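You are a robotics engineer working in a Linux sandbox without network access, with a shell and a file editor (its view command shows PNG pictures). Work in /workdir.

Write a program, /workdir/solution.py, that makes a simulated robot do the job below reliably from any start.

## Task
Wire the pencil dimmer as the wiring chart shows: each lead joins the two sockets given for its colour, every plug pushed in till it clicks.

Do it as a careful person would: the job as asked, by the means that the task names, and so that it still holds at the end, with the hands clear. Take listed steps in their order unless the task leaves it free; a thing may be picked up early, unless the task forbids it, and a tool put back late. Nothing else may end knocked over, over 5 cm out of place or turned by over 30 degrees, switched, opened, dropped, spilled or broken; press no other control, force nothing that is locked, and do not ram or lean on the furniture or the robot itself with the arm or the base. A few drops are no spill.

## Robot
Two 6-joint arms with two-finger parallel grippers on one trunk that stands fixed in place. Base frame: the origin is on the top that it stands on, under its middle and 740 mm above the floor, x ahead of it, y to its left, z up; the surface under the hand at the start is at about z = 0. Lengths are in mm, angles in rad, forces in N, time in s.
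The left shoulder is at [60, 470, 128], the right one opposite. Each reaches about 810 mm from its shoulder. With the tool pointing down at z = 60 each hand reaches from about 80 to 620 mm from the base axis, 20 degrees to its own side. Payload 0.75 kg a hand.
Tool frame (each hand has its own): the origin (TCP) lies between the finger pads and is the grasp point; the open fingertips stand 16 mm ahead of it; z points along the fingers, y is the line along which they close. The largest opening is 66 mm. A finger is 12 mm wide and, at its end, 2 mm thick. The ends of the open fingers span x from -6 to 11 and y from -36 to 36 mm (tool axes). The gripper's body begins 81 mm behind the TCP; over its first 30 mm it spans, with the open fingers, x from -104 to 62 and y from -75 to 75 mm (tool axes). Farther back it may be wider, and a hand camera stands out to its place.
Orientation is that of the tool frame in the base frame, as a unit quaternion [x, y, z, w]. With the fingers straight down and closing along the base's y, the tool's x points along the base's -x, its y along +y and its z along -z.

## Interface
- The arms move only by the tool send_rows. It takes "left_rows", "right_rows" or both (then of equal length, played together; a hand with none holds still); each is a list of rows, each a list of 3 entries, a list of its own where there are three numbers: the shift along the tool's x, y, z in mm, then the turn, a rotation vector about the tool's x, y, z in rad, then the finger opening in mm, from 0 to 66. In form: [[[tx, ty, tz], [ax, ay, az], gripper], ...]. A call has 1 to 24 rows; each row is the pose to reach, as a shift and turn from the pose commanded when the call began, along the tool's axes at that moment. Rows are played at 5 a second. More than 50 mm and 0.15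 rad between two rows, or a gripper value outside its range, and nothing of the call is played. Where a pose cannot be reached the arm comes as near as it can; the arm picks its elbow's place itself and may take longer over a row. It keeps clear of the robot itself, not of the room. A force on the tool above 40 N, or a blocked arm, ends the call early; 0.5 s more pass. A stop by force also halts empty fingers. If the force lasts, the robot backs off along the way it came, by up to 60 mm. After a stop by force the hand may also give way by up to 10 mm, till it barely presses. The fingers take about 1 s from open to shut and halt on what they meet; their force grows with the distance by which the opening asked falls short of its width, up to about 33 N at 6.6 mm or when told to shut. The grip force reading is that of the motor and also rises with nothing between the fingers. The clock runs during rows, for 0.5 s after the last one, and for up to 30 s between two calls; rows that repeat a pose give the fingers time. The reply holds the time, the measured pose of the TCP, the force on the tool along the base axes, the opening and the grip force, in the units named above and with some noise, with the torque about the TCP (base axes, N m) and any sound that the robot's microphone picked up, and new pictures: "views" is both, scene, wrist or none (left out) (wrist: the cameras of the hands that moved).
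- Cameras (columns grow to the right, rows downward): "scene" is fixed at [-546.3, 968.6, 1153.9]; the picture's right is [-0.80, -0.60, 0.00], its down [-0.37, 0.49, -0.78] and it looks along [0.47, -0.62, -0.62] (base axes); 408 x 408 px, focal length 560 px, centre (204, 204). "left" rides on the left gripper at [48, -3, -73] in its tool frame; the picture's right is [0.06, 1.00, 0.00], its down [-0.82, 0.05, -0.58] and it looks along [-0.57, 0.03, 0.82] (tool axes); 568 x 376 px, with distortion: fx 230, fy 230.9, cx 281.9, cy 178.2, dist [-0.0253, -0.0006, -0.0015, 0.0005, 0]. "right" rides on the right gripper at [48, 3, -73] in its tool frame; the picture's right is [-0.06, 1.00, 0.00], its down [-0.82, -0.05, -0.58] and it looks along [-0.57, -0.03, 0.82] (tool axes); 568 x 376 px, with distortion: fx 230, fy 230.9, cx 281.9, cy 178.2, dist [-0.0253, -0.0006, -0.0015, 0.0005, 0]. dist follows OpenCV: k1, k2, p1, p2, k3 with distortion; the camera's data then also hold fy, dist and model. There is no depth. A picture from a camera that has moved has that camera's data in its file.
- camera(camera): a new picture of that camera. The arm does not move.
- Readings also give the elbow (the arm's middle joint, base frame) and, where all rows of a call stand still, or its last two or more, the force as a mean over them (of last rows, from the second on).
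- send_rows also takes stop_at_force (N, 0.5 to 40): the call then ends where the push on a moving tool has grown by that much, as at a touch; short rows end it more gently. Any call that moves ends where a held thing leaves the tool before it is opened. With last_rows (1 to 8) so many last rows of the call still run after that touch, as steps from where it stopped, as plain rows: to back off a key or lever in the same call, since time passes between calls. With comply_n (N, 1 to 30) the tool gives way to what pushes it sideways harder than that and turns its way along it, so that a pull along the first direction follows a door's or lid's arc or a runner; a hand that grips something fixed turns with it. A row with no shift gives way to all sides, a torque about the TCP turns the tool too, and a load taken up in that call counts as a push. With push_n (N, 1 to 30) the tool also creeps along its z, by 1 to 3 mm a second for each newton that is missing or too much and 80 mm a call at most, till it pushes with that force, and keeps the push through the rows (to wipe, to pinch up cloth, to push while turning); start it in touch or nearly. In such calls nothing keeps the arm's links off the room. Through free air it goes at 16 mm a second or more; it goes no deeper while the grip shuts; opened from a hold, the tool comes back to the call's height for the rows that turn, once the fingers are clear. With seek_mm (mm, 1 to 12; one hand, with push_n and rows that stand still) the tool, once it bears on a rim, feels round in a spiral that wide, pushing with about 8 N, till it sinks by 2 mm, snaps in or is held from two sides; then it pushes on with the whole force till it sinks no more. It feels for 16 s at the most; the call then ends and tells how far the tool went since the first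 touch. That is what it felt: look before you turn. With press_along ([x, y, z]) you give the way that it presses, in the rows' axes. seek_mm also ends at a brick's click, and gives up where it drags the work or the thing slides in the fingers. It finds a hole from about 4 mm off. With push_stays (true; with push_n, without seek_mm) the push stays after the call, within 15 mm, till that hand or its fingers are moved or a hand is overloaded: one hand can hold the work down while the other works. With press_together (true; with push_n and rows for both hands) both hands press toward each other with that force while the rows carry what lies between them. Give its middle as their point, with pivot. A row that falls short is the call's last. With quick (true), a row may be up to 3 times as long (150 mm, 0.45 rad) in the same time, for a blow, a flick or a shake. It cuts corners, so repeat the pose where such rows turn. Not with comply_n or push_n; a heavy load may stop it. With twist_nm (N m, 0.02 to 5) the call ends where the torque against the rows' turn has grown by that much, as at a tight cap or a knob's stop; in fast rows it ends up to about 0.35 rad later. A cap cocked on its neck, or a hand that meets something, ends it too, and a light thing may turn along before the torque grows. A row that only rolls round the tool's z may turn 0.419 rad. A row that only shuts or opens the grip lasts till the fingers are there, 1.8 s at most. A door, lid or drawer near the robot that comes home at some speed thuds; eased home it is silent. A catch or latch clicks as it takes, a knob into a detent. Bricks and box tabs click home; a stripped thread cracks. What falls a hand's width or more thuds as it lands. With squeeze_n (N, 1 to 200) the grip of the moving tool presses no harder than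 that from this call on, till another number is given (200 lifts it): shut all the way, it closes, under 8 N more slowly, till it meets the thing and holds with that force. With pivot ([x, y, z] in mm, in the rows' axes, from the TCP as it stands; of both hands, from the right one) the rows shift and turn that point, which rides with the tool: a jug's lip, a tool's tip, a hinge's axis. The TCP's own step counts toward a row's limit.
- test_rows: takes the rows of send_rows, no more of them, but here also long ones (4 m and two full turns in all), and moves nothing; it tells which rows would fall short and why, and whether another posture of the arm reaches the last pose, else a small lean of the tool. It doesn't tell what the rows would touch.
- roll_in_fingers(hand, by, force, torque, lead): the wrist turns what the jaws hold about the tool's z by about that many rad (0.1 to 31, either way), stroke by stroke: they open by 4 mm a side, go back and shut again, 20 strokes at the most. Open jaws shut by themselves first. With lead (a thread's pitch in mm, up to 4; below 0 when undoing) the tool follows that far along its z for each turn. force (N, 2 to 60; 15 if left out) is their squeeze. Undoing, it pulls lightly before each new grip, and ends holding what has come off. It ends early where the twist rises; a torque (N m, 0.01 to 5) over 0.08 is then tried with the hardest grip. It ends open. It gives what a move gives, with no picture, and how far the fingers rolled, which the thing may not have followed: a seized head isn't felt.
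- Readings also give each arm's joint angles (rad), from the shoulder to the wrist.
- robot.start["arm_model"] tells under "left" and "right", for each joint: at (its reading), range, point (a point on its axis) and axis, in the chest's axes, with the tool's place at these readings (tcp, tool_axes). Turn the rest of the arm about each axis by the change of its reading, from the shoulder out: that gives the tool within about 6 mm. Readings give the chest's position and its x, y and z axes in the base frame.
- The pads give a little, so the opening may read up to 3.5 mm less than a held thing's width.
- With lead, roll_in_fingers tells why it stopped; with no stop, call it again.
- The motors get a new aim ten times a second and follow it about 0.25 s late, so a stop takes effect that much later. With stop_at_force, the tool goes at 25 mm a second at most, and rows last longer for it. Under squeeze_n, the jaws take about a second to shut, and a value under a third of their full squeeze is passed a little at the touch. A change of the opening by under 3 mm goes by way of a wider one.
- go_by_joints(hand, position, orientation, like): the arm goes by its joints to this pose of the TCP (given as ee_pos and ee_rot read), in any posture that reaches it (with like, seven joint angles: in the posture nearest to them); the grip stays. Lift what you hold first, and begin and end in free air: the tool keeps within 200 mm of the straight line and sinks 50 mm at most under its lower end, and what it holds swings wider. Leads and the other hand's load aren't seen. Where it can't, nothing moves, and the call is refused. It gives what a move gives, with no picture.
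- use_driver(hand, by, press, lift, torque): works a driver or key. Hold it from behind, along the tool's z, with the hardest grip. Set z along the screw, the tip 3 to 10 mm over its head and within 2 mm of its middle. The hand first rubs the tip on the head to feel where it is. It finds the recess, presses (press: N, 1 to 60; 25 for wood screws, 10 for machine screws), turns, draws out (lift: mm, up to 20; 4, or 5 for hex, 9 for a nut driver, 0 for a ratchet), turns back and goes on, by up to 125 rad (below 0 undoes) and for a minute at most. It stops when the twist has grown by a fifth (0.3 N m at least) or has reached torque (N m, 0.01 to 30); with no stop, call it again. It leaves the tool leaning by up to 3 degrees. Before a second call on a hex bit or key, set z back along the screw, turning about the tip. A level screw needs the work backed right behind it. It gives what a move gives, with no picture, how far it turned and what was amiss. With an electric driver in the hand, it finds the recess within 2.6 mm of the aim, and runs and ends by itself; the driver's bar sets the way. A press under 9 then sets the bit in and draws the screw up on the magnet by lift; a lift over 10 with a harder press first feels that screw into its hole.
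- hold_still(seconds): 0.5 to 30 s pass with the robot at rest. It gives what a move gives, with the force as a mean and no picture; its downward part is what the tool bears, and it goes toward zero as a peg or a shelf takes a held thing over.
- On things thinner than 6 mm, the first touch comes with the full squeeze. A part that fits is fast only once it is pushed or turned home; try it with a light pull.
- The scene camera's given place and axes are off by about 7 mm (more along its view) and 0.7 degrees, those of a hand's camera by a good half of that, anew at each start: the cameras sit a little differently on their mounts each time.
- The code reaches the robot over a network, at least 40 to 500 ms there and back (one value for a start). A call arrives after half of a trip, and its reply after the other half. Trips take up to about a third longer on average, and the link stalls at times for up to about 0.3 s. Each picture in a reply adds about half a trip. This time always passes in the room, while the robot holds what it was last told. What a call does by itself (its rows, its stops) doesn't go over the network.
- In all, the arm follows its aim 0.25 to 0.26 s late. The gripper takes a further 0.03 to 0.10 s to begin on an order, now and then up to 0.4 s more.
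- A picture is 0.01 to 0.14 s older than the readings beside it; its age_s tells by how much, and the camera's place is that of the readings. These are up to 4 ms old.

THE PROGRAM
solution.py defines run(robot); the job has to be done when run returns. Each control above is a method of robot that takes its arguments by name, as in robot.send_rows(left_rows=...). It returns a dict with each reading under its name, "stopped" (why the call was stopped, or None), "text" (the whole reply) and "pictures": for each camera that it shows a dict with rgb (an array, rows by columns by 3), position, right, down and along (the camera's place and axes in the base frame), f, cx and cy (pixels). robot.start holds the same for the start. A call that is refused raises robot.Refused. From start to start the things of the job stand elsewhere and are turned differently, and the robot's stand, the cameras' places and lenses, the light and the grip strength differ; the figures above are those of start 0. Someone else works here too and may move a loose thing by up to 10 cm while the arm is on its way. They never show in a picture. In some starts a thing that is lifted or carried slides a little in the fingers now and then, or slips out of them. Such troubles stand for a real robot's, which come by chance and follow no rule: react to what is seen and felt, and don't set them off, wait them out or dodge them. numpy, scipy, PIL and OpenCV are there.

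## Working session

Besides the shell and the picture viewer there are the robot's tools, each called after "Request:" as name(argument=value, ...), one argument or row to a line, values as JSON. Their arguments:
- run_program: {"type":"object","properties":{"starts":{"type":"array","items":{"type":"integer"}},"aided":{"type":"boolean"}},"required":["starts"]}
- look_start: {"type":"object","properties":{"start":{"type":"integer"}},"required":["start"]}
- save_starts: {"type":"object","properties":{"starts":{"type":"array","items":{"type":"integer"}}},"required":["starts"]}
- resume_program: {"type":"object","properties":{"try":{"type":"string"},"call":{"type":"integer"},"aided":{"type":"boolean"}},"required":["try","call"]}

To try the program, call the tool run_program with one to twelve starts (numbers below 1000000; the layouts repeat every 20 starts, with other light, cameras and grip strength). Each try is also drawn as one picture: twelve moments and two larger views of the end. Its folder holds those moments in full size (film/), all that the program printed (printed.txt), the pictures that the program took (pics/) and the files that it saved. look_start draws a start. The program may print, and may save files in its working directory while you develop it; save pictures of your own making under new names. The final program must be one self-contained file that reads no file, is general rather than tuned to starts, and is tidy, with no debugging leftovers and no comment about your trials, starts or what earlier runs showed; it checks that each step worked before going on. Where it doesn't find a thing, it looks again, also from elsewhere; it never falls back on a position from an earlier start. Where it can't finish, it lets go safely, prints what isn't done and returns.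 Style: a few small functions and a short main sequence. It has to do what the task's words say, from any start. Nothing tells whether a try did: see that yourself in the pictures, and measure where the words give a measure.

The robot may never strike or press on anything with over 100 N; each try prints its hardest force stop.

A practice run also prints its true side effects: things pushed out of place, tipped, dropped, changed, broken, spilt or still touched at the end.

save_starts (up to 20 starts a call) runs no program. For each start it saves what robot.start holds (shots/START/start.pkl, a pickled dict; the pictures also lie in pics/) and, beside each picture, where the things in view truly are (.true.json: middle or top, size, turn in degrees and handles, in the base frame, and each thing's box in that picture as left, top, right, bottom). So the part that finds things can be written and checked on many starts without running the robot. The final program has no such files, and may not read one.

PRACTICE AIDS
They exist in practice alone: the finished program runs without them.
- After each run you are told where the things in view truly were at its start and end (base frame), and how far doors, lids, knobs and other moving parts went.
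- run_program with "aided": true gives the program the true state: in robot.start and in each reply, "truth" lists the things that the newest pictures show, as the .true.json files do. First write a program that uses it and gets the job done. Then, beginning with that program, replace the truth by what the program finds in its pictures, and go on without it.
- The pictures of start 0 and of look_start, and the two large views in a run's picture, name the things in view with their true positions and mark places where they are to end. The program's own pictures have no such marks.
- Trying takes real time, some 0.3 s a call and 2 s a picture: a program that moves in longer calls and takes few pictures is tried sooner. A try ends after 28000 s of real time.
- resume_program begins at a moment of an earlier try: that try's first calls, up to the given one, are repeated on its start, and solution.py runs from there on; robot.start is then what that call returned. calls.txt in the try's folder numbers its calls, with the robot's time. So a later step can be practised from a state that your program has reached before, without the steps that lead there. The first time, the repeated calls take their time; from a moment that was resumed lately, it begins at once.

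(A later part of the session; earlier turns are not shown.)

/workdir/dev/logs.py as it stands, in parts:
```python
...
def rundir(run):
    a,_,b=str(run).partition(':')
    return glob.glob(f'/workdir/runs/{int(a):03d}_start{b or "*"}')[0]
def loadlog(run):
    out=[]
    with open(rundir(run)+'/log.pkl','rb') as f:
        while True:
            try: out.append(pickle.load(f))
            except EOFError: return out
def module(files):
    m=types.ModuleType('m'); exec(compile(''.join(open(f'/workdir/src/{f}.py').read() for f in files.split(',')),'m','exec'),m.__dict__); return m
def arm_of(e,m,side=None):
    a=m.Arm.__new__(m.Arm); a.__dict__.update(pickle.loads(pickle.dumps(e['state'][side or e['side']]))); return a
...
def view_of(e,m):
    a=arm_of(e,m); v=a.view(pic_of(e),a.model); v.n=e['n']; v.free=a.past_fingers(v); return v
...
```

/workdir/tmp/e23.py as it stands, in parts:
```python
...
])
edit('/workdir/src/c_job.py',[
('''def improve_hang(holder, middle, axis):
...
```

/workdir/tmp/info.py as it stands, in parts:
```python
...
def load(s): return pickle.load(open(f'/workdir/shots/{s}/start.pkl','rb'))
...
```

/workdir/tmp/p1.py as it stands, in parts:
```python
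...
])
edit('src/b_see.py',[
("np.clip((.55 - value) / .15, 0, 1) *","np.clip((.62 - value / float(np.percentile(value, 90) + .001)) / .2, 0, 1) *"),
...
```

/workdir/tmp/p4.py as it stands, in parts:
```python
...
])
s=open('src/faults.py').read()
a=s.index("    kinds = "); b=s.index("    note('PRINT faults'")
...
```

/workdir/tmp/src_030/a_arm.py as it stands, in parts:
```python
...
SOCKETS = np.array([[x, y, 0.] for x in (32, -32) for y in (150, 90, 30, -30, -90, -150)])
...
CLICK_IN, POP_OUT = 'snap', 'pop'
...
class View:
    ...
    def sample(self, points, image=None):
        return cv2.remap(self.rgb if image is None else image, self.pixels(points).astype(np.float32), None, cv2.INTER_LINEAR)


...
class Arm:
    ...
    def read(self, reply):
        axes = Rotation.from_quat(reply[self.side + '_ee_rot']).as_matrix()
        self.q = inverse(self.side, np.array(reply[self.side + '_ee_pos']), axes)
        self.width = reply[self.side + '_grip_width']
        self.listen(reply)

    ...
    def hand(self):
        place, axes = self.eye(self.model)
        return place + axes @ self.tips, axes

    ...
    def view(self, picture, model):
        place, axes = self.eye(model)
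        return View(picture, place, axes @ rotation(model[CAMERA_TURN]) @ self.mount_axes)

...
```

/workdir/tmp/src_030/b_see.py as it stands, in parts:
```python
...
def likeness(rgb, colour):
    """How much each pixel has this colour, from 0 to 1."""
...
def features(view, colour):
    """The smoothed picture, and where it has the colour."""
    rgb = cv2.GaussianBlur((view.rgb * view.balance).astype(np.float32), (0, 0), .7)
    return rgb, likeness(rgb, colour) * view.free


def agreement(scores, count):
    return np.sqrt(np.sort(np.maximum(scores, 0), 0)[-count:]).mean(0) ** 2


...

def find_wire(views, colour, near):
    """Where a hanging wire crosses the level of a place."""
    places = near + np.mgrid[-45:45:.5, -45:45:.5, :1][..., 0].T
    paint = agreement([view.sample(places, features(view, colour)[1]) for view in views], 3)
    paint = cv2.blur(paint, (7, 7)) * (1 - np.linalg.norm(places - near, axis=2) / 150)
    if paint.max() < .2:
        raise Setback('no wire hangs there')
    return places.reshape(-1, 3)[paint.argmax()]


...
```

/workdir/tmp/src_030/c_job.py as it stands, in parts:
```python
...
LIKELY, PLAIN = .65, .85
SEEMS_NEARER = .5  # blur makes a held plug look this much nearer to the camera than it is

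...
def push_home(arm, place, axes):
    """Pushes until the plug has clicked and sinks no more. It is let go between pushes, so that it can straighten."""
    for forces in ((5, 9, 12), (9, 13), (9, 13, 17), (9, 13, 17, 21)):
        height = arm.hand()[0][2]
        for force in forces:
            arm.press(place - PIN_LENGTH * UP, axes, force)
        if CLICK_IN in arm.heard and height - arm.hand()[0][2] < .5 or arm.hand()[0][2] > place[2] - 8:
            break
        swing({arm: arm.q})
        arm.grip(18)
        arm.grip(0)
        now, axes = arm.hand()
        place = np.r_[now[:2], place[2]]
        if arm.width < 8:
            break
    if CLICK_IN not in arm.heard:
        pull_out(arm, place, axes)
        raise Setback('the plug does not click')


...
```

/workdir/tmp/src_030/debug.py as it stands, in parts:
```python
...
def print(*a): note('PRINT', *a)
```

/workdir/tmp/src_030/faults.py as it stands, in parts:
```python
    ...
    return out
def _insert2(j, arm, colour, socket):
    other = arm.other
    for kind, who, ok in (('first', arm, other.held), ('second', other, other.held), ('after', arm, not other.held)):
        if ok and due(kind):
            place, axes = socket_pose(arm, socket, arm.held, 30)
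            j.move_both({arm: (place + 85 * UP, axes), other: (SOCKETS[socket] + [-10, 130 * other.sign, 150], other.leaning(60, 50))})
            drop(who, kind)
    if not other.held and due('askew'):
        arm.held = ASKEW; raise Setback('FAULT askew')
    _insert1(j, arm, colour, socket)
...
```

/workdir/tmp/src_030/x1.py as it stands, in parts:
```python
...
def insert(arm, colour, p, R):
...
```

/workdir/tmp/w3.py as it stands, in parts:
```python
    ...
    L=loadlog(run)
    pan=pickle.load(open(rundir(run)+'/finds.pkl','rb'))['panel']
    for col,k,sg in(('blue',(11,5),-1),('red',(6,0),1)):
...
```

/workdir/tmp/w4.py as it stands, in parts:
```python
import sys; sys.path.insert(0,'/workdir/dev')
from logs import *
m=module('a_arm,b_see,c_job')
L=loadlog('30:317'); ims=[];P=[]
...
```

View /workdir/tmp/v.png

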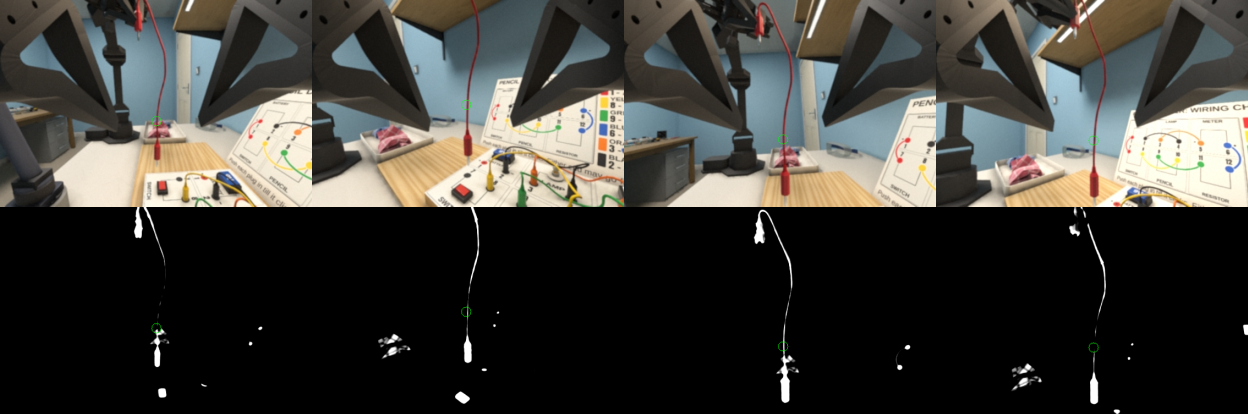

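```bash
cd /workdir && cat > tmp/w5.py <<'E'
import sys,os; sys.path.insert(0,'/workdir/dev')
from logs import *
m=module('a_arm,b_see,c_job'); sys.modules['m']=m
if not os.path.exists('tmp/w5.pkl'):
  C=[]
  for d in sorted([d for a in('019','024','025','028','030') for d in glob.glob('/workdir/runs/'+a+'_*')]):
    run=d.split('/')[-1].replace('_start',':'); L=loadlog(run); F=[]
    with open(d+'/finds.pkl','rb') as f:
        while True:
            try: F.append(pickle.load(f))
            except EOFError: break
    for i,e in enumerate(L):
        if e['tag'].endswith('take_wire.go'):
            V=[x for x in L[:i] if 'side' in x][-4:]; f=[f for f in F if f['views'][-1]<e['n']][-1]
            g=next((x for x in L[i:i+6] if x['tag'].endswith('take_wire.grip')),None)
            vs=[]
            for x in V: v=view_of(x,m); v.balance=x['state'][x['side']]['balance']; vs.append(v)
            C.append((run,e['n'],vs,f['colour'],f['out'][0]+65*m.UP,f['out'][1],g and g['state'][V[-1]['side']]['width']))
  pickle.dump(C,open('tmp/w5.pkl','wb'))
C=pickle.load(open('tmp/w5.pkl','rb'))
def fw(views,colour,near,k,blur,fall=150,wit=3):
    places=near+np.mgrid[-45:45:.5,-45:45:.5,:1][...,0].T; P=[]
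    for v in views:
        raw=v.rgb.astype(np.float32)
        if blur: raw=cv2.GaussianBlur(raw,(0,0),blur)+np.random.default_rng(0).normal(size=raw.shape)*3
        rgb=cv2.GaussianBlur((raw*v.balance).astype(np.float32),(0,0),.7)
        rgb=np.maximum(rgb+k*(rgb-cv2.GaussianBlur(rgb,(0,0),4)),0)
        P.append(v.sample(places,m.likeness(rgb,colour)*v.free))
    p=cv2.blur(m.agreement(P,wit),(7,7))*(1-np.linalg.norm(places-near,axis=2)/fall)
    return places.reshape(-1,3)[p.argmax()],p.max()
ref=[fw(c[2],c[3],c[4],.7,0)[0] for c in C]
print(len(C),[(c[0],c[1],c[3],c[6]) for c in C if not c[6] or c[6]<.25], 'off', np.percentile([np.linalg.norm(r-c[4]) for r,c in zip(ref,C)],[50,90,100]).round(1))
for blur in(0,.8,1.2):
    for k in(0,.7,1.5):
        R=[fw(c[2],c[3],c[4],k,blur) for c in C]; d=np.array([np.linalg.norm(r[0]-x) for r,x in zip(R,ref)]); s=np.array([r[1] for r in R])
        print(blur,k,'dev',np.percentile(d,[50,90,100]).round(1),'bad',(d>5).sum(),'score',np.percentile(s,[0,5,50]).round(2),'low',(s<.2).sum(),[(c[0],c[3]) for c,x in zip(C,d) if x>5][:3])
E
python3 tmp/w5.py
```

```text
75 [('030:317', 542, 'red', 0.0)] off [ 9.2 63.6 63.6]
0 0 dev [ 0.   0.9 15. ] bad 1 score [0.   0.   0.42] low 34 [('030:317', 'red')]
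0 0.7 dev [0. 0. 0.] bad 0 score [0.   0.   0.72] low 34 []
0 1.5 dev [0.  0.7 2.5] bad 0 score [0.   0.   0.83] low 34 []
0.8 0 dev [ 0.   1.1 42.2] bad 4 score [0.   0.   0.26] low 35 [('019:119', 'red'), ('025:205', 'red'), ('030:205', 'red')]
0.8 0.7 dev [0.  0.5 5. ] bad 1 score [0.   0.   0.69] low 34 [('019:119', 'red')]
0.8 1.5 dev [0.  0.7 5.6] bad 2 score [0.   0.   0.79] low 34 [('019:119', 'red'), ('025:206', 'red')]
1.2 0 dev [ 0.   1.1 42.2] bad 5 score [0.   0.   0.21] low 37 [('019:119', 'red'), ('025:205', 'red'), ('025:206', 'red')]
1.2 0.7 dev [0.  0.7 4.5] bad 0 score [0.   0.   0.62] low 34 []
1.2 1.5 dev [0.  0.7 6.2] bad 2 score [0.   0.   0.77] low 34 [('019:119', 'red'), ('025:206', 'red')]
```

```bash
cd /workdir && sed -i "s/if f\['views'\]\[-1\]<e\['n'\]\]/if f['views'][-1]==V[1]['n']]/; s/for k in(0,.7,1.5)/for k in(0,.7,1.2)/" tmp/w5.py && rm tmp/w5.pkl && python3 tmp/w5.py
```

```text
75 [('030:317', 542, 'red', 0.0)] off [ 2.9  4.4 11.5]
0 0 dev [ 0.   0.7 15. ] bad 1 score [0.23 0.49 0.76] low 0 [('030:317', 'red')]
0 0.7 dev [0. 0. 0.] bad 0 score [0.56 0.73 0.89] low 0 []
0 1.2 dev [0.  0.7 1.8] bad 0 score [0.71 0.81 0.91] low 0 []
0.8 0 dev [ 0.   1.1 42.2] bad 4 score [0.15 0.31 0.71] low 1 [('019:119', 'red'), ('025:205', 'red'), ('030:205', 'red')]
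0.8 0.7 dev [0.  0.7 2.9] bad 0 score [0.54 0.71 0.89] low 0 []
0.8 1.2 dev [0.  0.7 2.9] bad 0 score [0.68 0.78 0.91] low 0 []
1.2 0 dev [ 0.5  1.1 42.2] bad 5 score [0.07 0.22 0.62] low 3 [('019:119', 'red'), ('025:205', 'red'), ('025:206', 'red')]
1.2 0.7 dev [0.  1.  2.9] bad 0 score [0.44 0.68 0.88] low 0 []
1.2 1.2 dev [0.  0.7 2.9] bad 0 score [0.63 0.76 0.9 ] low 0 []
```

```bash
cd /workdir && python3 - <<'E'
def edit(p,*pairs):
    s=open(p).read()
    for a,b in pairs:
        assert s.count(a)==1,a
        s=s.replace(a,b)
    open(p,'w').write(s)
edit('src/b_see.py',
("def find_wire(views",'''def thin_paint(view, colour):
    """Where a view has the colour once it is sharpened, as a thin wire blends with what lies behind it."""
    rgb = features(view, colour)[0]
    return likeness(np.maximum(2 * rgb - cv2.GaussianBlur(rgb, (0, 0), 4), 0), colour) * view.free


def find_wire(views'''),
("view.sample(places, features(view, colour)[1])","view.sample(places, thin_paint(view, colour))"))
edit('src/c_job.py',
('"""Pushes until the plug has clicked and sinks no more. It is let go','"""Pushes until the plug clicks, and once more to bottom it. It is let go'),
('''        height = arm.hand()[0][2]
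        for force in forces:
''','''        clicked = CLICK_IN in arm.heard
        for force in forces[:2] if clicked else forces:
'''),
("if CLICK_IN in arm.heard and height - arm.hand()[0][2] < .5 or arm.hand()","if clicked or arm.hand()"))
for f in('src/faults.py','src/faults2.py'):
    s=open(f).read().replace('(j, arm, colour, socket)','(j, colour, arm, socket)'); open(f,'w').write(s)
E
python3 tmp/st.py 016 019 025 028 030; python3 - <<'E'
import pickle,numpy as np
R=pickle.load(open('/workdir/tmp/st.pkl','rb'))
F=[b for a,b in zip([dict(ok=True)]+R,R) if a['ok'] and not (b['run']=='019:118' and b['n']>260) and (b['run'][:3]=='030' or b['s'] not in(0,5))]
print(len(F),sum(not r['ok'] for r in F))
for i,name in enumerate(('forth','aside')):
    x=np.array([r['con'][i] for r in F]); miss=np.array([not r['ok'] for r in F])
    print(name,[f'{a}:{miss[m].sum()}/{m.sum()}' for a in np.arange(-3.5,3,.5) for m in [(x>=a)&(x<a+.5)] if m.sum()])
x=np.array([r['con'][0] for r in F if r['run'][:3]>='025']); print(x.mean(),x.std())
E
```

```text
455 21
forth ['-2.5:0/1', '-2.0:0/6', '-1.5:1/32', '-1.0:1/96', '-0.5:1/127', '0.0:5/110', '0.5:8/70', '1.0:4/11', '1.5:1/1', '2.0:0/1']
aside ['-3.5:1/1', '-2.5:1/3', '-2.0:3/11', '-1.5:1/23', '-1.0:5/87', '-0.5:2/140', '0.0:5/128', '0.5:1/46', '1.0:1/14', '1.5:0/1', '2.0:1/1']
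-0.3737722958442672 0.5828484978352151
```

```bash
cd /workdir && sed -i 's/^SEEMS_NEARER = .5 /SEEMS_NEARER = 1. /' src/c_job.py && grep -n "SEEMS_NEARER =" src/c_job.py && sed -n '/^def push_home/,/^def hold_panel/p' src/c_job.py && python3 dev/mk2.py a_arm,b_see,c_job && cp solution.py tmp/final_v2.py && python3 - <<'E'
import sys,pickle; sys.path.insert(0,'/workdir/dev')
from logs import *
m=module('a_arm,b_see,c_job'); sys.modules['m']=m
C=pickle.load(open('tmp/w5.pkl','rb')); print(max(np.linalg.norm(m.find_wire(c[2],c[3],c[4])-c[4]) for c in C))
E
```

```text
9:SEEMS_NEARER = 1.  # blur makes a held plug look this much nearer to the camera than it is
def push_home(arm, place, axes):
    """Pushes until the plug clicks, and once more to bottom it. It is let go between pushes, so that it can straighten."""
    for forces in ((5, 9, 12), (9, 13), (9, 13, 17), (9, 13, 17, 21)):
        clicked = CLICK_IN in arm.heard
        for force in forces[:2] if clicked else forces:
            arm.press(place - PIN_LENGTH * UP, axes, force)
        if clicked or arm.hand()[0][2] > place[2] - 8:
            break
        swing({arm: arm.q})
        arm.grip(18)
        arm.grip(0)
        now, axes = arm.hand()
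        place = np.r_[now[:2], place[2]]
        if arm.width < 8:
            break
    if CLICK_IN not in arm.heard:
        pull_out(arm, place, axes)
        raise Setback('the plug does not click')


def hold_panel(arm, y):
11.510864433221338
```

Request:
run_program(
  starts=[400,402,404,405,408,409,410,411,412,415,417,419],
)

```text
start 400: the program ran to its end; ended at 932 s after 660 calls; force stops 0; side effects: none; picture: runs/031_start400/film.png
truly, at the start (base frame, mm): red patch lead middle [237.0, 240.0, 15.0]; red banana plug middle [216.0, 146.0, 18.0], turned 178.0 degrees; red banana plug middle [258.0, 146.0, 18.0], turned 178.0 degrees; yellow patch lead middle [237.0, -430.0, 15.0]; yellow banana plug middle [216.0, -336.0, 18.0], turned 178.0 degrees; yellow banana plug middle [258.0, -336.0, 18.0], turned 178.0 degrees; green patch lead middle [335.0, 240.0, 15.0]; green banana plug middle [314.0, 146.0, 18.0], turned 178.0 degrees; green banana plug middle [356.0, 146.0, 18.0], turned 178.0 degrees; blue patch lead middle [335.0, -430.0, 15.0]; blue banana plug middle [314.0, -336.0, 18.0], turned 178.0 degrees; blue banana plug middle [356.0, -336.0, 18.0], turned 178.0 degrees; orange patch lead middle [433.0, 240.0, 15.0]; orange banana plug middle [412.0, 146.0, 18.0], turned 178.0 degrees; orange banana plug middle [454.0, 146.0, 18.0], turned 178.0 degrees; black patch lead middle [433.0, -430.0, 15.0]
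truly, at the end (base frame, mm): red patch lead middle [344.0, 21.0, 111.0]; red banana plug middle [366.0, 55.0, 46.0], turned 144.0 degrees; red banana plug middle [302.0, 55.0, 46.0], turned -161.0 degrees; yellow patch lead middle [343.0, -75.0, 86.0]; yellow banana plug middle [302.0, -5.0, 46.0], turned 147.0 degrees; yellow banana plug middle [302.0, -125.0, 46.0], turned 1.0 degrees; green patch lead middle [330.0, -122.0, 68.0]; green banana plug middle [302.0, -65.0, 46.0], turned 178.0 degrees; green banana plug middle [302.0, -185.0, 46.0], turned -11.0 degrees; blue patch lead middle [345.0, -216.0, 112.0]; blue banana plug middle [366.0, -245.0, 46.0], turned 25.0 degrees; blue banana plug middle [302.0, -245.0, 46.0], turned -74.0 degrees; orange patch lead middle [404.0, -122.0, 66.0]; orange banana plug middle [366.0, -65.0, 46.0], turned 147.0 degrees; orange banana plug middle [366.0, -185.0, 46.0], turned -14.0 degrees; black patch lead middle [393.0, -88.0, 82.0]
Not wired: nothing

start 402: the program ran to its end; ended at 923 s after 730 calls; force stops 0; side effects: none; picture: runs/031_start402/film.png
truly, at the start (base frame, mm): red patch lead middle [237.0, 240.0, 15.0]; red banana plug middle [216.0, 147.0, 18.0], turned 178.0 degrees; red banana plug middle [258.0, 147.0, 18.0], turned 178.0 degrees; yellow patch lead middle [237.0, -429.0, 15.0]; yellow banana plug middle [216.0, -336.0, 18.0], turned 178.0 degrees; yellow banana plug middle [258.0, -336.0, 18.0], turned 178.0 degrees; green patch lead middle [335.0, 240.0, 15.0]; green banana plug middle [314.0, 147.0, 18.0], turned 178.0 degrees; green banana plug middle [356.0, 147.0, 18.0], turned 178.0 degrees; blue patch lead middle [335.0, -430.0, 15.0]; blue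 banana plug middle [314.0, -336.0, 18.0], turned 178.0 degrees; blue banana plug middle [356.0, -336.0, 18.0], turned 178.0 degrees; orange patch lead middle [433.0, 240.0, 15.0]; orange banana plug middle [412.0, 147.0, 18.0], turned 178.0 degrees; orange banana plug middle [454.0, 147.0, 18.0], turned 178.0 degrees; black patch lead middle [433.0, -429.0, 15.0]
truly, at the end (base frame, mm): red patch lead middle [344.0, 21.0, 112.0]; red banana plug middle [366.0, 54.0, 46.0], turned 147.0 degrees; red banana plug middle [302.0, 54.0, 46.0], turned -164.0 degrees; yellow patch lead middle [345.0, -74.0, 85.0]; yellow banana plug middle [302.0, -6.0, 46.0], turned 147.0 degrees; yellow banana plug middle [302.0, -126.0, 46.0], turned 1.0 degrees; green patch lead middle [334.0, -126.0, 68.0]; green banana plug middle [302.0, -66.0, 46.0], turned -178.0 degrees; green banana plug middle [302.0, -186.0, 46.0], turned -12.0 degrees; blue patch lead middle [344.0, -221.0, 121.0]; blue banana plug middle [366.0, -246.0, 46.0], turned 26.0 degrees; blue banana plug middle [302.0, -246.0, 46.0], turned -72.0 degrees; orange patch lead middle [403.0, -120.0, 64.0]; orange banana plug middle [366.0, -66.0, 46.0], turned 148.0 degrees; orange banana plug middle [366.0, -186.0, 46.0], turned -4.0 degrees; black patch lead middle [395.0, -85.0, 76.0]
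Not wired: nothing

start 404: the program ran to its end; ended at 1222 s after 761 calls; force stops 1, the hardest at 40 N; side effects: none; picture: runs/031_start404/film.png
truly, at the start (base frame, mm): red patch lead middle [237.0, 240.0, 15.0]; red banana plug middle [216.0, 146.0, 18.0], turned 178.0 degrees; red banana plug middle [258.0, 146.0, 18.0], turned 178.0 degrees; yellow patch lead middle [237.0, -430.0, 15.0]; yellow banana plug middle [216.0, -336.0, 18.0], turned 178.0 degrees; yellow banana plug middle [258.0, -336.0, 18.0], turned 178.0 degrees; green patch lead middle [335.0, 240.0, 15.0]; green banana plug middle [314.0, 146.0, 18.0], turned 178.0 degrees; green banana plug middle [356.0, 146.0, 18.0], turned 178.0 degrees; blue patch lead middle [335.0, -430.0, 15.0]; blue banana plug middle [314.0, -336.0, 18.0], turned 178.0 degrees; blue banana plug middle [356.0, -336.0, 18.0], turned 178.0 degrees; orange patch lead middle [433.0, 240.0, 15.0]; orange banana plug middle [412.0, 146.0, 18.0], turned 178.0 degrees; orange banana plug middle [454.0, 146.0, 18.0], turned 178.0 degrees; black patch lead middle [433.0, -430.0, 15.0]
truly, at the end (base frame, mm): red patch lead middle [319.0, 72.0, 106.0]; red banana plug middle [303.0, 55.0, 49.0], turned 42.0 degrees; red banana plug middle [367.0, 55.0, 48.0], turned 147.0 degrees; yellow patch lead middle [344.0, -76.0, 88.0]; yellow banana plug middle [302.0, -5.0, 49.0], turned 147.0 degrees; yellow banana plug middle [302.0, -125.0, 49.0], turned 1.0 degrees; green patch lead middle [334.0, -125.0, 71.0]; green banana plug middle [302.0, -65.0, 49.0], turned 179.0 degrees; green banana plug middle [301.0, -185.0, 49.0], turned -14.0 degrees; blue patch lead middle [343.0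, -236.0, 128.0]; blue banana plug middle [365.0, -245.0, 48.0], turned -20.0 degrees; blue banana plug middle [301.0, -245.0, 49.0], turned -121.0 degrees; orange patch lead middle [404.0, -121.0, 66.0]; orange banana plug middle [366.0, -65.0, 48.0], turned 148.0 degrees; orange banana plug middle [365.0, -185.0, 48.0], turned -15.0 degrees; black patch lead middle [391.0, -88.0, 77.0]
blue lead: the plug does not click
blue lead: stopped in row 3 (left hand): the force on the tool passed its limit at 40 N (the readings are from after the stop); the commanded pose is now the measured one
Not wired: nothing

start 405: the program ran to its end; ended at 814 s after 609 calls; force stops 0; side effects: none; picture: runs/031_start405/film.png
truly, at the start (base frame, mm): red patch lead middle [237.0, 290.0, 15.0]; red banana plug middle [216.0, 197.0, 18.0], turned 178.0 degrees; red banana plug middle [258.0, 197.0, 18.0], turned 178.0 degrees; yellow patch lead middle [237.0, -379.0, 15.0]; yellow banana plug middle [258.0, -286.0, 18.0], turned 178.0 degrees; green patch lead middle [335.0, 290.0, 15.0]; green banana plug middle [314.0, 197.0, 18.0], turned 178.0 degrees; green banana plug middle [356.0, 197.0, 18.0], turned 178.0 degrees; blue patch lead middle [335.0, -380.0, 15.0]; blue banana plug middle [314.0, -286.0, 18.0], turned 178.0 degrees; blue banana plug middle [356.0, -286.0, 18.0], turned 178.0 degrees; orange patch lead middle [433.0, 290.0, 15.0]; orange banana plug middle [412.0, 197.0, 18.0], turned 178.0 degrees; orange banana plug middle [454.0, 197.0, 18.0], turned 178.0 degrees; black patch lead middle [433.0, -379.0, 15.0]; black banana plug middle [412.0, -286.0, 18.0], turned 178.0 degrees
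truly, at the end (base frame, mm): red patch lead middle [345.0, 78.0, 120.0]; red banana plug middle [367.0, 105.0, 46.0], turned 148.0 degrees; red banana plug middle [303.0, 105.0, 46.0], turned -103.0 degrees; yellow patch lead middle [344.0, -25.0, 85.0]; yellow banana plug middle [303.0, 45.0, 46.0], turned 146.0 degrees; green patch lead middle [333.0, -75.0, 68.0]; green banana plug middle [303.0, -15.0, 46.0], turned 179.0 degrees; blue patch lead middle [346.0, -166.0, 116.0]; blue banana plug middle [367.0, -195.0, 46.0], turned 27.0 degrees; blue banana plug middle [303.0, -195.0, 46.0], turned -62.0 degrees; orange patch lead middle [404.0, -71.0, 65.0]; orange banana plug middle [367.0, -15.0, 46.0], turned 148.0 degrees; orange banana plug middle [367.0, -135.0, 46.0], turned -11.0 degrees; black patch lead middle [391.0, -37.0, 76.0]; black banana plug middle [367.0, -75.0, 46.0], turned 30.0 degrees; black banana plug middle [367.0, 45.0, 46.0], turned 171.0 degrees
Not wired: nothing

start 408: the program ran to its end; ended at 823 s after 624 calls; force stops 0; side effects: none; picture: runs/031_start408/film.png
truly, at the start (base frame, mm): red patch lead middle [237.0, 240.0, 15.0]; red banana plug middle [216.0, 147.0, 18.0], turned 178.0 degrees; red banana plug middle [258.0, 147.0, 18.0], turned 178.0 degrees; yellow patch lead middle [237.0, -429.0, 15.0]; yellow banana plug middle [216.0, -336.0, 18.0], turned 178.0 degrees; yellow banana plug middle [258.0, -336.0, 18.0], turned 178.0 degrees; green patch lead middle [335.0, 240.0, 15.0]; green banana plug middle [314.0, 147.0, 18.0], turned 178.0 degrees; green banana plug middle [356.0, 147.0, 18.0], turned 178.0 degrees; blue patch lead middle [335.0, -430.0, 15.0]; blue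 banana plug middle [314.0, -336.0, 18.0], turned 178.0 degrees; blue banana plug middle [356.0, -336.0, 18.0], turned 178.0 degrees; orange patch lead middle [433.0, 240.0, 15.0]; orange banana plug middle [412.0, 147.0, 18.0], turned 178.0 degrees; orange banana plug middle [454.0, 147.0, 18.0], turned 178.0 degrees; black patch lead middle [433.0, -429.0, 15.0]
truly, at the end (base frame, mm): red patch lead middle [345.0, 30.0, 121.0]; red banana plug middle [367.0, 55.0, 46.0], turned 148.0 degrees; red banana plug middle [303.0, 54.0, 46.0], turned -88.0 degrees; yellow patch lead middle [345.0, -74.0, 85.0]; yellow banana plug middle [303.0, -5.0, 46.0], turned 146.0 degrees; yellow banana plug middle [303.0, -125.0, 46.0], turned 2.0 degrees; green patch lead middle [330.0, -123.0, 68.0]; green banana plug middle [303.0, -65.0, 46.0], turned 179.0 degrees; green banana plug middle [303.0, -185.0, 46.0], turned -10.0 degrees; blue patch lead middle [343.0, -220.0, 116.0]; blue banana plug middle [367.0, -246.0, 46.0], turned 26.0 degrees; blue banana plug middle [303.0, -245.0, 46.0], turned -93.0 degrees; orange patch lead middle [404.0, -121.0, 65.0]; orange banana plug middle [367.0, -65.0, 46.0], turned 149.0 degrees; orange banana plug middle [367.0, -185.0, 46.0], turned -11.0 degrees; black patch lead middle [403.0, -75.0, 68.0]
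Not wired: nothing

start 409: the program ran to its end; ended at 990 s after 608 calls; force stops 0; side effects: none; picture: runs/031_start409/film.png
truly, at the start (base frame, mm): red patch lead middle [237.0, 240.0, 15.0]; red banana plug middle [216.0, 146.0, 18.0], turned 178.0 degrees; red banana plug middle [258.0, 146.0, 18.0], turned 178.0 degrees; yellow patch lead middle [237.0, -430.0, 15.0]; yellow banana plug middle [216.0, -336.0, 18.0], turned 178.0 degrees; yellow banana plug middle [258.0, -336.0, 18.0], turned 178.0 degrees; green patch lead middle [335.0, 240.0, 15.0]; green banana plug middle [314.0, 146.0, 18.0], turned 178.0 degrees; green banana plug middle [356.0, 146.0, 18.0], turned 178.0 degrees; blue patch lead middle [335.0, -430.0, 15.0]; blue banana plug middle [314.0, -336.0, 18.0], turned 178.0 degrees; blue banana plug middle [356.0, -336.0, 18.0], turned 178.0 degrees; orange patch lead middle [433.0, 240.0, 15.0]; orange banana plug middle [412.0, 146.0, 18.0], turned 178.0 degrees; orange banana plug middle [454.0, 146.0, 18.0], turned 178.0 degrees; black patch lead middle [433.0, -430.0, 15.0]
truly, at the end (base frame, mm): red patch lead middle [343.0, 30.0, 119.0]; red banana plug middle [366.0, 55.0, 46.0], turned 148.0 degrees; red banana plug middle [302.0, 55.0, 46.0], turned -91.0 degrees; yellow patch lead middle [344.0, -74.0, 85.0]; yellow banana plug middle [302.0, -5.0, 46.0], turned 144.0 degrees; yellow banana plug middle [302.0, -125.0, 46.0], turned 2.0 degrees; green patch lead middle [330.0, -123.0, 68.0]; green banana plug middle [302.0, -65.0, 46.0], turned 179.0 degrees; green banana plug middle [302.0, -185.0, 46.0], turned -8.0 degrees; blue patch lead middle [342.0, -220.0, 122.0]; blue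 banana plug middle [367.0, -245.0, 46.0], turned 25.0 degrees; blue banana plug middle [303.0, -245.0, 46.0], turned -70.0 degrees; orange patch lead middle [404.0, -119.0, 65.0]; orange banana plug middle [367.0, -65.0, 46.0], turned 149.0 degrees; orange banana plug middle [367.0, -185.0, 46.0], turned -10.0 degrees; black patch lead middle [395.0, -84.0, 75.0]
Not wired: nothing

start 410: the program ran to its end; ended at 831 s after 608 calls; force stops 0; side effects: none; picture: runs/031_start410/film.png
truly, at the start (base frame, mm): red patch lead middle [237.0, 240.0, 15.0]; red banana plug middle [258.0, 146.0, 18.0], turned 178.0 degrees; yellow patch lead middle [237.0, -430.0, 15.0]; yellow banana plug middle [216.0, -336.0, 18.0], turned 178.0 degrees; yellow banana plug middle [258.0, -336.0, 18.0], turned 178.0 degrees; green patch lead middle [335.0, 240.0, 15.0]; green banana plug middle [314.0, 146.0, 18.0], turned 178.0 degrees; green banana plug middle [356.0, 146.0, 18.0], turned 178.0 degrees; blue patch lead middle [335.0, -430.0, 15.0]; blue banana plug middle [314.0, -336.0, 18.0], turned 178.0 degrees; blue banana plug middle [356.0, -336.0, 18.0], turned 178.0 degrees; orange patch lead middle [433.0, 240.0, 15.0]; orange banana plug middle [412.0, 146.0, 18.0], turned 178.0 degrees; orange banana plug middle [454.0, 146.0, 18.0], turned 178.0 degrees; black patch lead middle [433.0, -430.0, 15.0]; black banana plug middle [412.0, -336.0, 18.0], turned 178.0 degrees
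truly, at the end (base frame, mm): red patch lead middle [325.0, 74.0, 112.0]; red banana plug middle [303.0, 55.0, 46.0], turned -5.0 degrees; red banana plug middle [367.0, 55.0, 46.0], turned 149.0 degrees; yellow patch lead middle [343.0, -75.0, 86.0]; yellow banana plug middle [303.0, -5.0, 46.0], turned 146.0 degrees; yellow banana plug middle [302.0, -125.0, 46.0], turned 1.0 degrees; green patch lead middle [330.0, -123.0, 68.0]; green banana plug middle [303.0, -65.0, 46.0], turned 179.0 degrees; green banana plug middle [302.0, -185.0, 46.0], turned -8.0 degrees; blue patch lead middle [341.0, -220.0, 121.0]; blue banana plug middle [366.0, -246.0, 46.0], turned 25.0 degrees; blue banana plug middle [302.0, -245.0, 46.0], turned -72.0 degrees; orange patch lead middle [404.0, -122.0, 66.0]; orange banana plug middle [367.0, -65.0, 46.0], turned 148.0 degrees; orange banana plug middle [366.0, -185.0, 46.0], turned -7.0 degrees; black patch lead middle [393.0, -89.0, 82.0]
Not wired: nothing

start 411: the program ran to its end; ended at 923 s after 680 calls; force stops 0; side effects: none; picture: runs/031_start411/film.png
truly, at the start (base frame, mm): red patch lead middle [237.0, 190.0, 15.0]; red banana plug middle [216.0, 97.0, 18.0], turned 178.0 degrees; red banana plug middle [258.0, 97.0, 18.0], turned 178.0 degrees; yellow patch lead middle [237.0, -479.0, 15.0]; yellow banana plug middle [216.0, -386.0, 18.0], turned 178.0 degrees; yellow banana plug middle [258.0, -386.0, 18.0], turned 178.0 degrees; green patch lead middle [335.0, 190.0, 15.0]; green banana plug middle [314.0, 97.0, 18.0], turned 178.0 degrees; green banana plug middle [356.0, 97.0, 18.0], turned 178.0 degrees; blue patch lead middle [335.0, -480.0, 15.0]; blue banana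 plug middle [314.0, -386.0, 18.0], turned 178.0 degrees; blue banana plug middle [356.0, -386.0, 18.0], turned 178.0 degrees; orange patch lead middle [433.0, 190.0, 15.0]; orange banana plug middle [412.0, 97.0, 18.0], turned 178.0 degrees; orange banana plug middle [454.0, 97.0, 18.0], turned 178.0 degrees; black patch lead middle [433.0, -479.0, 15.0]
truly, at the end (base frame, mm): red patch lead middle [344.0, -25.0, 115.0]; red banana plug middle [366.0, 5.0, 46.0], turned 148.0 degrees; red banana plug middle [302.0, 5.0, 46.0], turned -136.0 degrees; yellow patch lead middle [345.0, -124.0, 85.0]; yellow banana plug middle [303.0, -55.0, 46.0], turned 141.0 degrees; yellow banana plug middle [303.0, -175.0, 46.0], turned 1.0 degrees; green patch lead middle [326.0, -182.0, 64.0]; green banana plug middle [303.0, -115.0, 46.0], turned 97.0 degrees; green banana plug middle [303.0, -235.0, 46.0], turned -19.0 degrees; blue patch lead middle [347.0, -266.0, 114.0]; blue banana plug middle [367.0, -295.0, 46.0], turned 20.0 degrees; blue banana plug middle [303.0, -295.0, 46.0], turned -57.0 degrees; orange patch lead middle [404.0, -170.0, 65.0]; orange banana plug middle [367.0, -115.0, 46.0], turned 150.0 degrees; orange banana plug middle [367.0, -235.0, 46.0], turned -15.0 degrees; black patch lead middle [401.0, -128.0, 71.0]
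Not wired: nothing

start 412: the program ran to its end; ended at 973 s after 629 calls; force stops 0; side effects: none; picture: runs/031_start412/film.png
truly, at the start (base frame, mm): red patch lead middle [237.0, 240.0, 15.0]; red banana plug middle [216.0, 146.0, 18.0], turned 178.0 degrees; red banana plug middle [258.0, 146.0, 18.0], turned 178.0 degrees; yellow patch lead middle [237.0, -430.0, 15.0]; yellow banana plug middle [216.0, -336.0, 18.0], turned 178.0 degrees; yellow banana plug middle [258.0, -336.0, 18.0], turned 178.0 degrees; green patch lead middle [335.0, 240.0, 15.0]; green banana plug middle [314.0, 146.0, 18.0], turned 178.0 degrees; green banana plug middle [356.0, 146.0, 18.0], turned 178.0 degrees; blue patch lead middle [335.0, -430.0, 15.0]; blue banana plug middle [314.0, -336.0, 18.0], turned 178.0 degrees; blue banana plug middle [356.0, -336.0, 18.0], turned 178.0 degrees; orange patch lead middle [433.0, 240.0, 15.0]; orange banana plug middle [412.0, 146.0, 18.0], turned 178.0 degrees; orange banana plug middle [454.0, 146.0, 18.0], turned 178.0 degrees; black patch lead middle [433.0, -430.0, 15.0]
truly, at the end (base frame, mm): red patch lead middle [324.0, 76.0, 107.0]; red banana plug middle [302.0, 55.0, 46.0], turned 19.0 degrees; red banana plug middle [366.0, 56.0, 46.0], turned 149.0 degrees; yellow patch lead middle [345.0, -74.0, 85.0]; yellow banana plug middle [303.0, -5.0, 46.0], turned 146.0 degrees; yellow banana plug middle [303.0, -125.0, 46.0], turned 1.0 degrees; green patch lead middle [330.0, -122.0, 68.0]; green banana plug middle [303.0, -65.0, 46.0], turned 179.0 degrees; green banana plug middle [303.0, -185.0, 46.0], turned -9.0 degrees; blue patch lead middle [344.0, -219.0, 121.0]; blue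 banana plug middle [367.0, -245.0, 46.0], turned 28.0 degrees; blue banana plug middle [303.0, -245.0, 46.0], turned -71.0 degrees; orange patch lead middle [405.0, -121.0, 65.0]; orange banana plug middle [367.0, -64.0, 46.0], turned 149.0 degrees; orange banana plug middle [367.0, -184.0, 46.0], turned -13.0 degrees; black patch lead middle [403.0, -73.0, 68.0]
Not wired: nothing

start 415: the program ran to its end; ended at 896 s after 655 calls; force stops 0; side effects: none; picture: runs/031_start415/film.png
truly, at the start (base frame, mm): red patch lead middle [236.0, 236.0, 15.0]; red banana plug middle [215.0, 143.0, 18.0], turned 178.0 degrees; red banana plug middle [257.0, 143.0, 18.0], turned 178.0 degrees; yellow patch lead middle [233.0, -433.0, 15.0]; yellow banana plug middle [213.0, -340.0, 18.0], turned 178.0 degrees; yellow banana plug middle [255.0, -340.0, 18.0], turned 178.0 degrees; green patch lead middle [334.0, 236.0, 15.0]; green banana plug middle [313.0, 143.0, 18.0], turned 178.0 degrees; green banana plug middle [355.0, 143.0, 18.0], turned 178.0 degrees; blue patch lead middle [331.0, -434.0, 15.0]; blue banana plug middle [311.0, -340.0, 18.0], turned 178.0 degrees; blue banana plug middle [353.0, -340.0, 18.0], turned 178.0 degrees; orange patch lead middle [432.0, 235.0, 15.0]; orange banana plug middle [411.0, 142.0, 18.0], turned 178.0 degrees; orange banana plug middle [453.0, 142.0, 18.0], turned 178.0 degrees; black patch lead middle [429.0, -434.0, 15.0]
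truly, at the end (base frame, mm): red patch lead middle [342.0, 18.0, 112.0]; red banana plug middle [364.0, 51.0, 46.0], turned 146.0 degrees; red banana plug middle [300.0, 51.0, 46.0], turned -163.0 degrees; yellow patch lead middle [342.0, -78.0, 86.0]; yellow banana plug middle [300.0, -9.0, 46.0], turned 147.0 degrees; yellow banana plug middle [300.0, -129.0, 46.0], turned -1.0 degrees; green patch lead middle [331.0, -130.0, 67.0]; green banana plug middle [300.0, -69.0, 46.0], turned 180.0 degrees; green banana plug middle [299.0, -189.0, 46.0], turned -13.0 degrees; blue patch lead middle [339.0, -223.0, 121.0]; blue banana plug middle [363.0, -249.0, 46.0], turned 24.0 degrees; blue banana plug middle [299.0, -249.0, 46.0], turned -63.0 degrees; orange patch lead middle [402.0, -125.0, 66.0]; orange banana plug middle [364.0, -69.0, 46.0], turned 147.0 degrees; orange banana plug middle [364.0, -189.0, 46.0], turned -12.0 degrees; black patch lead middle [400.0, -79.0, 69.0]
Not wired: nothing

start 417: the program ran to its end; ended at 888 s after 617 calls; force stops 0; side effects: none; picture: runs/031_start417/film.png
truly, at the start (base frame, mm): red patch lead middle [237.0, 240.0, 15.0]; red banana plug middle [216.0, 147.0, 18.0], turned 178.0 degrees; red banana plug middle [258.0, 147.0, 18.0], turned 178.0 degrees; yellow patch lead middle [237.0, -429.0, 15.0]; yellow banana plug middle [216.0, -336.0, 18.0], turned 178.0 degrees; yellow banana plug middle [258.0, -336.0, 18.0], turned 178.0 degrees; green patch lead middle [335.0, 240.0, 15.0]; green banana plug middle [314.0, 147.0, 18.0], turned 178.0 degrees; green banana plug middle [356.0, 147.0, 18.0], turned 178.0 degrees; blue patch lead middle [335.0, -430.0, 15.0];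 blue banana plug middle [314.0, -336.0, 18.0], turned 178.0 degrees; blue banana plug middle [356.0, -336.0, 18.0], turned 178.0 degrees; orange patch lead middle [433.0, 240.0, 15.0]; orange banana plug middle [412.0, 147.0, 18.0], turned 178.0 degrees; orange banana plug middle [454.0, 147.0, 18.0], turned 178.0 degrees; black patch lead middle [433.0, -429.0, 15.0]
truly, at the end (base frame, mm): red patch lead middle [346.0, 29.0, 119.0]; red banana plug middle [367.0, 55.0, 46.0], turned 149.0 degrees; red banana plug middle [303.0, 55.0, 46.0], turned -95.0 degrees; yellow patch lead middle [343.0, -75.0, 86.0]; yellow banana plug middle [303.0, -5.0, 46.0], turned 148.0 degrees; yellow banana plug middle [303.0, -125.0, 46.0], turned 2.0 degrees; green patch lead middle [325.0, -132.0, 65.0]; green banana plug middle [303.0, -65.0, 46.0], turned 90.0 degrees; green banana plug middle [303.0, -185.0, 46.0], turned -9.0 degrees; blue patch lead middle [338.0, -226.0, 120.0]; blue banana plug middle [367.0, -245.0, 46.0], turned 27.0 degrees; blue banana plug middle [303.0, -245.0, 46.0], turned -115.0 degrees; orange patch lead middle [404.0, -122.0, 65.0]; orange banana plug middle [367.0, -65.0, 46.0], turned 147.0 degrees; orange banana plug middle [367.0, -185.0, 46.0], turned -8.0 degrees; black patch lead middle [393.0, -88.0, 82.0]
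Not wired: nothing

start 419: the program ran to its end; ended at 842 s after 619 calls; force stops 0; side effects: none; picture: runs/031_start419/film.png
truly, at the start (base frame, mm): red patch lead middle [237.0, 190.0, 15.0]; red banana plug middle [216.0, 97.0, 18.0], turned 178.0 degrees; red banana plug middle [258.0, 97.0, 18.0], turned 178.0 degrees; yellow patch lead middle [237.0, -479.0, 15.0]; yellow banana plug middle [216.0, -386.0, 18.0], turned 178.0 degrees; yellow banana plug middle [258.0, -386.0, 18.0], turned 178.0 degrees; green patch lead middle [335.0, 190.0, 15.0]; green banana plug middle [314.0, 97.0, 18.0], turned 178.0 degrees; green banana plug middle [356.0, 97.0, 18.0], turned 178.0 degrees; blue patch lead middle [335.0, -480.0, 15.0]; blue banana plug middle [314.0, -386.0, 18.0], turned 178.0 degrees; blue banana plug middle [356.0, -386.0, 18.0], turned 178.0 degrees; orange patch lead middle [433.0, 190.0, 15.0]; orange banana plug middle [412.0, 97.0, 18.0], turned 178.0 degrees; orange banana plug middle [454.0, 97.0, 18.0], turned 178.0 degrees; black patch lead middle [433.0, -479.0, 15.0]
truly, at the end (base frame, mm): red patch lead middle [344.0, -26.0, 111.0]; red banana plug middle [366.0, 6.0, 46.0], turned 149.0 degrees; red banana plug middle [302.0, 6.0, 46.0], turned -140.0 degrees; yellow patch lead middle [344.0, -124.0, 86.0]; yellow banana plug middle [302.0, -54.0, 46.0], turned 146.0 degrees; yellow banana plug middle [303.0, -174.0, 46.0], turned 1.0 degrees; green patch lead middle [326.0, -182.0, 65.0]; green banana plug middle [302.0, -114.0, 46.0], turned 96.0 degrees; green banana plug middle [303.0, -234.0, 46.0], turned -21.0 degrees; blue patch lead middle [346.0, -264.0, 114.0]; blue banana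 plug middle [367.0, -294.0, 46.0], turned 21.0 degrees; blue banana plug middle [303.0, -294.0, 46.0], turned -43.0 degrees; orange patch lead middle [405.0, -171.0, 65.0]; orange banana plug middle [366.0, -114.0, 46.0], turned 149.0 degrees; orange banana plug middle [367.0, -234.0, 46.0], turned -17.0 degrees; black patch lead middle [393.0, -138.0, 81.0]
Not wired: nothing
```

```bash
cd /workdir; cp -r src tmp/src_031; awk '$2>690 && $2<1060 {c=substr($4,1,1); if(c!="s") printf " %s%s ", c,$1; else printf "."}' runs/031_start404/calls.txt | tr -s ' '; echo; ls runs/031_start404/pics/*.png | sed 's/.*\///; s/.png//; s/_left/L/; s/_right/R/' | awk '$1+0>480 && $1+0<720 {printf "%s ", $0}'
```

```text
.. c419 . c421 .. c424 ........... c436 . c438 . c440 . c442 . c444 ........ c453 . c455 . c457 ......... c467 . c469 . c471 ......... c481 . c483 . c485 ............................ h514 g515 c516 ... h520 g521 .... h526 g527 h528 g529 h530 g531 c532 .. h535 g536 ..... c542 . c544 . c546 .. c549 . c551 . c553 . c555 ....... c563 . c565 . c567 ...................... c590 . c592 . c594 . c596 ........ c605 . c607 . c609 ....................... c633 . c635 . c637 . c639 . c641 . c643 .. c646 . c648 . c650 . c652 . c654 . c656 .
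485L 487L 489L 491L 493L 503R 505R 507R 517R 519R 521R 532R 534R 536R 568L 584L 594R 596R 599R 602R 604R 606R 608R 616R 618R 620R 644R 646R 648R 650R 659R 662R 664R 688L 690L 692L 694L 696L 698L 702R 704R 706R 708R 710R 712R 716L 718L 
```

```bash
cd /workdir && sed -n '485,537p' runs/031_start404/calls.txt | awk '{printf "%s:%.1f%s ", $1,$2-p,substr($4,1,1); p=$2}'; python3 - <<'E'
import cv2,numpy as np,glob
ims=[]
for n in [507,521,536,568,584,594]:
    f=glob.glob(f'runs/031_start404/pics/{n}_*.png')[0]
    im=cv2.resize(cv2.imread(f)[::-1,::-1],None,fx=.75,fy=.75,interpolation=cv2.INTER_AREA)
    cv2.putText(im,f.split('/')[-1],(5,20),0,.6,(0,255,0),2); ims.append(im)
cv2.imwrite('tmp/v.png',np.vstack([np.hstack(ims[i:i+3]) for i in (0,3)]))
E
```

```text
485:798.8c 486:1.7s 487:1.1s 488:1.2s 489:1.1s 490:1.1s 491:1.1s 492:1.2s 493:1.4s 494:1.2s 495:1.1s 496:1.2s 497:1.3s 498:1.3s 499:1.2s 500:1.1s 501:1.1s 502:1.3s 503:1.3s 504:1.1s 505:1.2s 506:1.1s 507:1.1s 508:1.2s 509:1.4s 510:1.3s 511:1.2s 512:1.1s 513:1.6s 514:1.4h 515:1.2g 516:0.8c 517:1.7s 518:1.2s 519:1.5s 520:1.3h 521:1.2g 522:2.1s 523:1.1s 524:1.9s 525:1.4s 526:1.4h 527:1.1g 528:1.4h 529:1.1g 530:1.3h 531:1.2g 532:0.7c 533:1.4s 534:1.3s 535:1.3h 536:1.1g 537:1.3s 
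```

View /workdir/tmp/v.png

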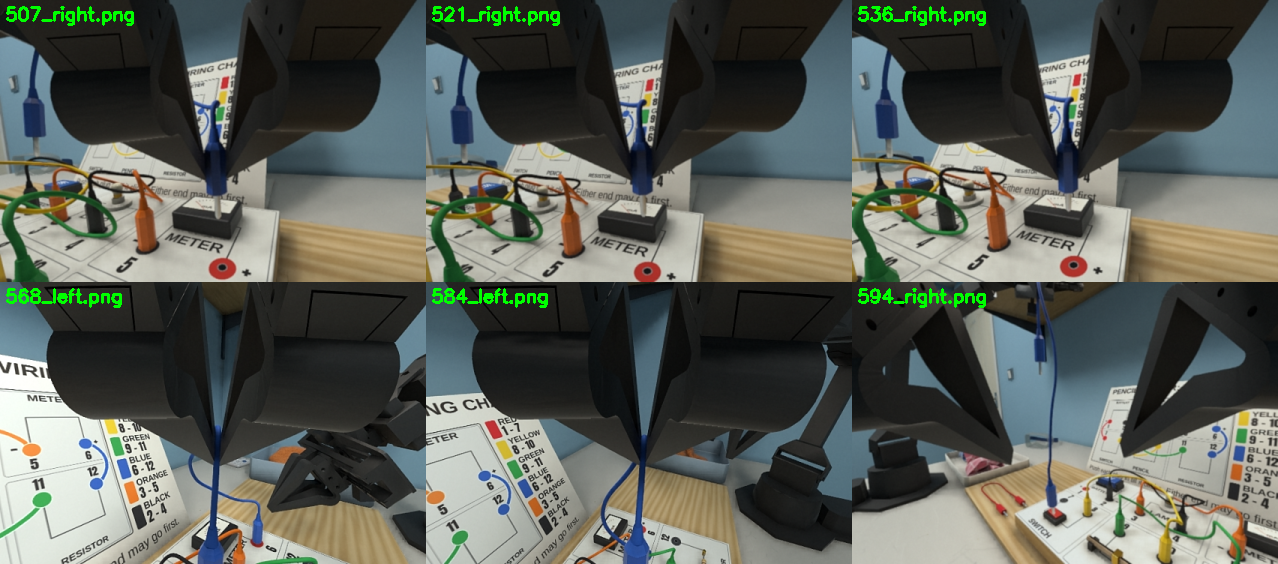

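```bash
cd /workdir && cat > tmp/ph3.py <<'E'
import sys; sys.path.insert(0,'/workdir/dev')
from logs import *
m=module('a_arm,b_see,c_job'); A=[]
for d in sorted([d for a in sys.argv[1:] for d in glob.glob('/workdir/runs/'+a+'_*')]):
    run=d.split('/')[-1].replace('_start',':'); L=loadlog(run); cur=None
    for p,e in zip(L,L[1:]):
        if 'push_home' not in e['tag']: cur=None; continue
        if cur is None:
            side=next(s for s in('left','right') if np.any(p['state'][s]['aim']!=e['state'][s]['aim'])); cur=[]; A.append((run,e['n'],side,cur)); todo=[p,e]
        else: todo=[e]
        for x in todo:
            P,R=arm_of(x,m,side).hand(); s=np.linalg.norm(m.SOCKETS-P,axis=1).argmin()
            cur.append((x['tag'].split('.')[-1],np.array([np.cross(R[:,1],m.UP),R[:,1],m.UP])@(P-m.SOCKETS[s]),'snap' in x['r']['text']))
slow=[a for a in A if not any(c[2] for c in a[3][:4])]
print(len(A),len(slow),'forth at entry/after round 1: quick',np.mean([[a[3][0][1][0],a[3][min(3,len(a[3])-1)][1][0]] for a in A if not any(a is b for b in slow)],0).round(1))
for run,n,side,cur in slow: print(run,n,side[0],' '.join(('%.1f/%.1f/%.1f'%tuple(v) if t in('press','nudge') else t[0])+'!'*s for t,v,s in cur[:11]))
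E
python3 tmp/ph3.py 028 030
```

```text
120 7 forth at entry/after round 1: quick [3.6 3.4]
028:307 209 r 1.3/0.7/18.2 1.9/0.8/15.9 1.8/0.8/15.5 1.4/0.7/14.8 p g g 1.2/0.6/10.9! 1.1/0.7/11.0 p g
028:317 124 r 2.7/-0.9/20.7 3.0/-0.6/16.9 2.8/-0.4/16.4 2.8/-0.7/15.7 p g g 2.8/-0.5/10.8! 2.6/-0.6/10.6 p g
028:317 332 r 1.0/-0.6/21.8 1.3/-0.3/17.7 1.4/-0.3/17.5 1.3/-0.6/17.3 p g g 0.0/-0.6/12.6 -0.1/-0.6/10.4! p g
028:317 582 r 1.7/0.3/22.5 2.9/-0.5/18.3 2.9/-0.2/17.5 2.9/-0.3/17.1 p g g 1.5/-0.3/14.4 0.6/-0.2/10.4! p g
028:317 724 l 4.7/-0.3/18.8 4.8/-0.3/17.7 4.7/-0.3/17.2 4.6/-0.4/16.8 p g g 3.7/-0.6/15.6 3.1/-0.3/11.8! p g
030:211 404 r 3.3/0.1/20.2 3.7/0.1/16.2 3.7/0.5/15.1 3.7/0.4/14.6 p g g 3.8/0.3/10.3! 3.8/0.3/10.2 p g
030:366 125 r 4.4/-0.7/18.9 4.3/-0.8/16.6 4.1/-1.0/15.7 3.5/-1.2/14.1 p! g g 2.8/-1.0/12.5 2.3/-1.4/12.0 p g
```

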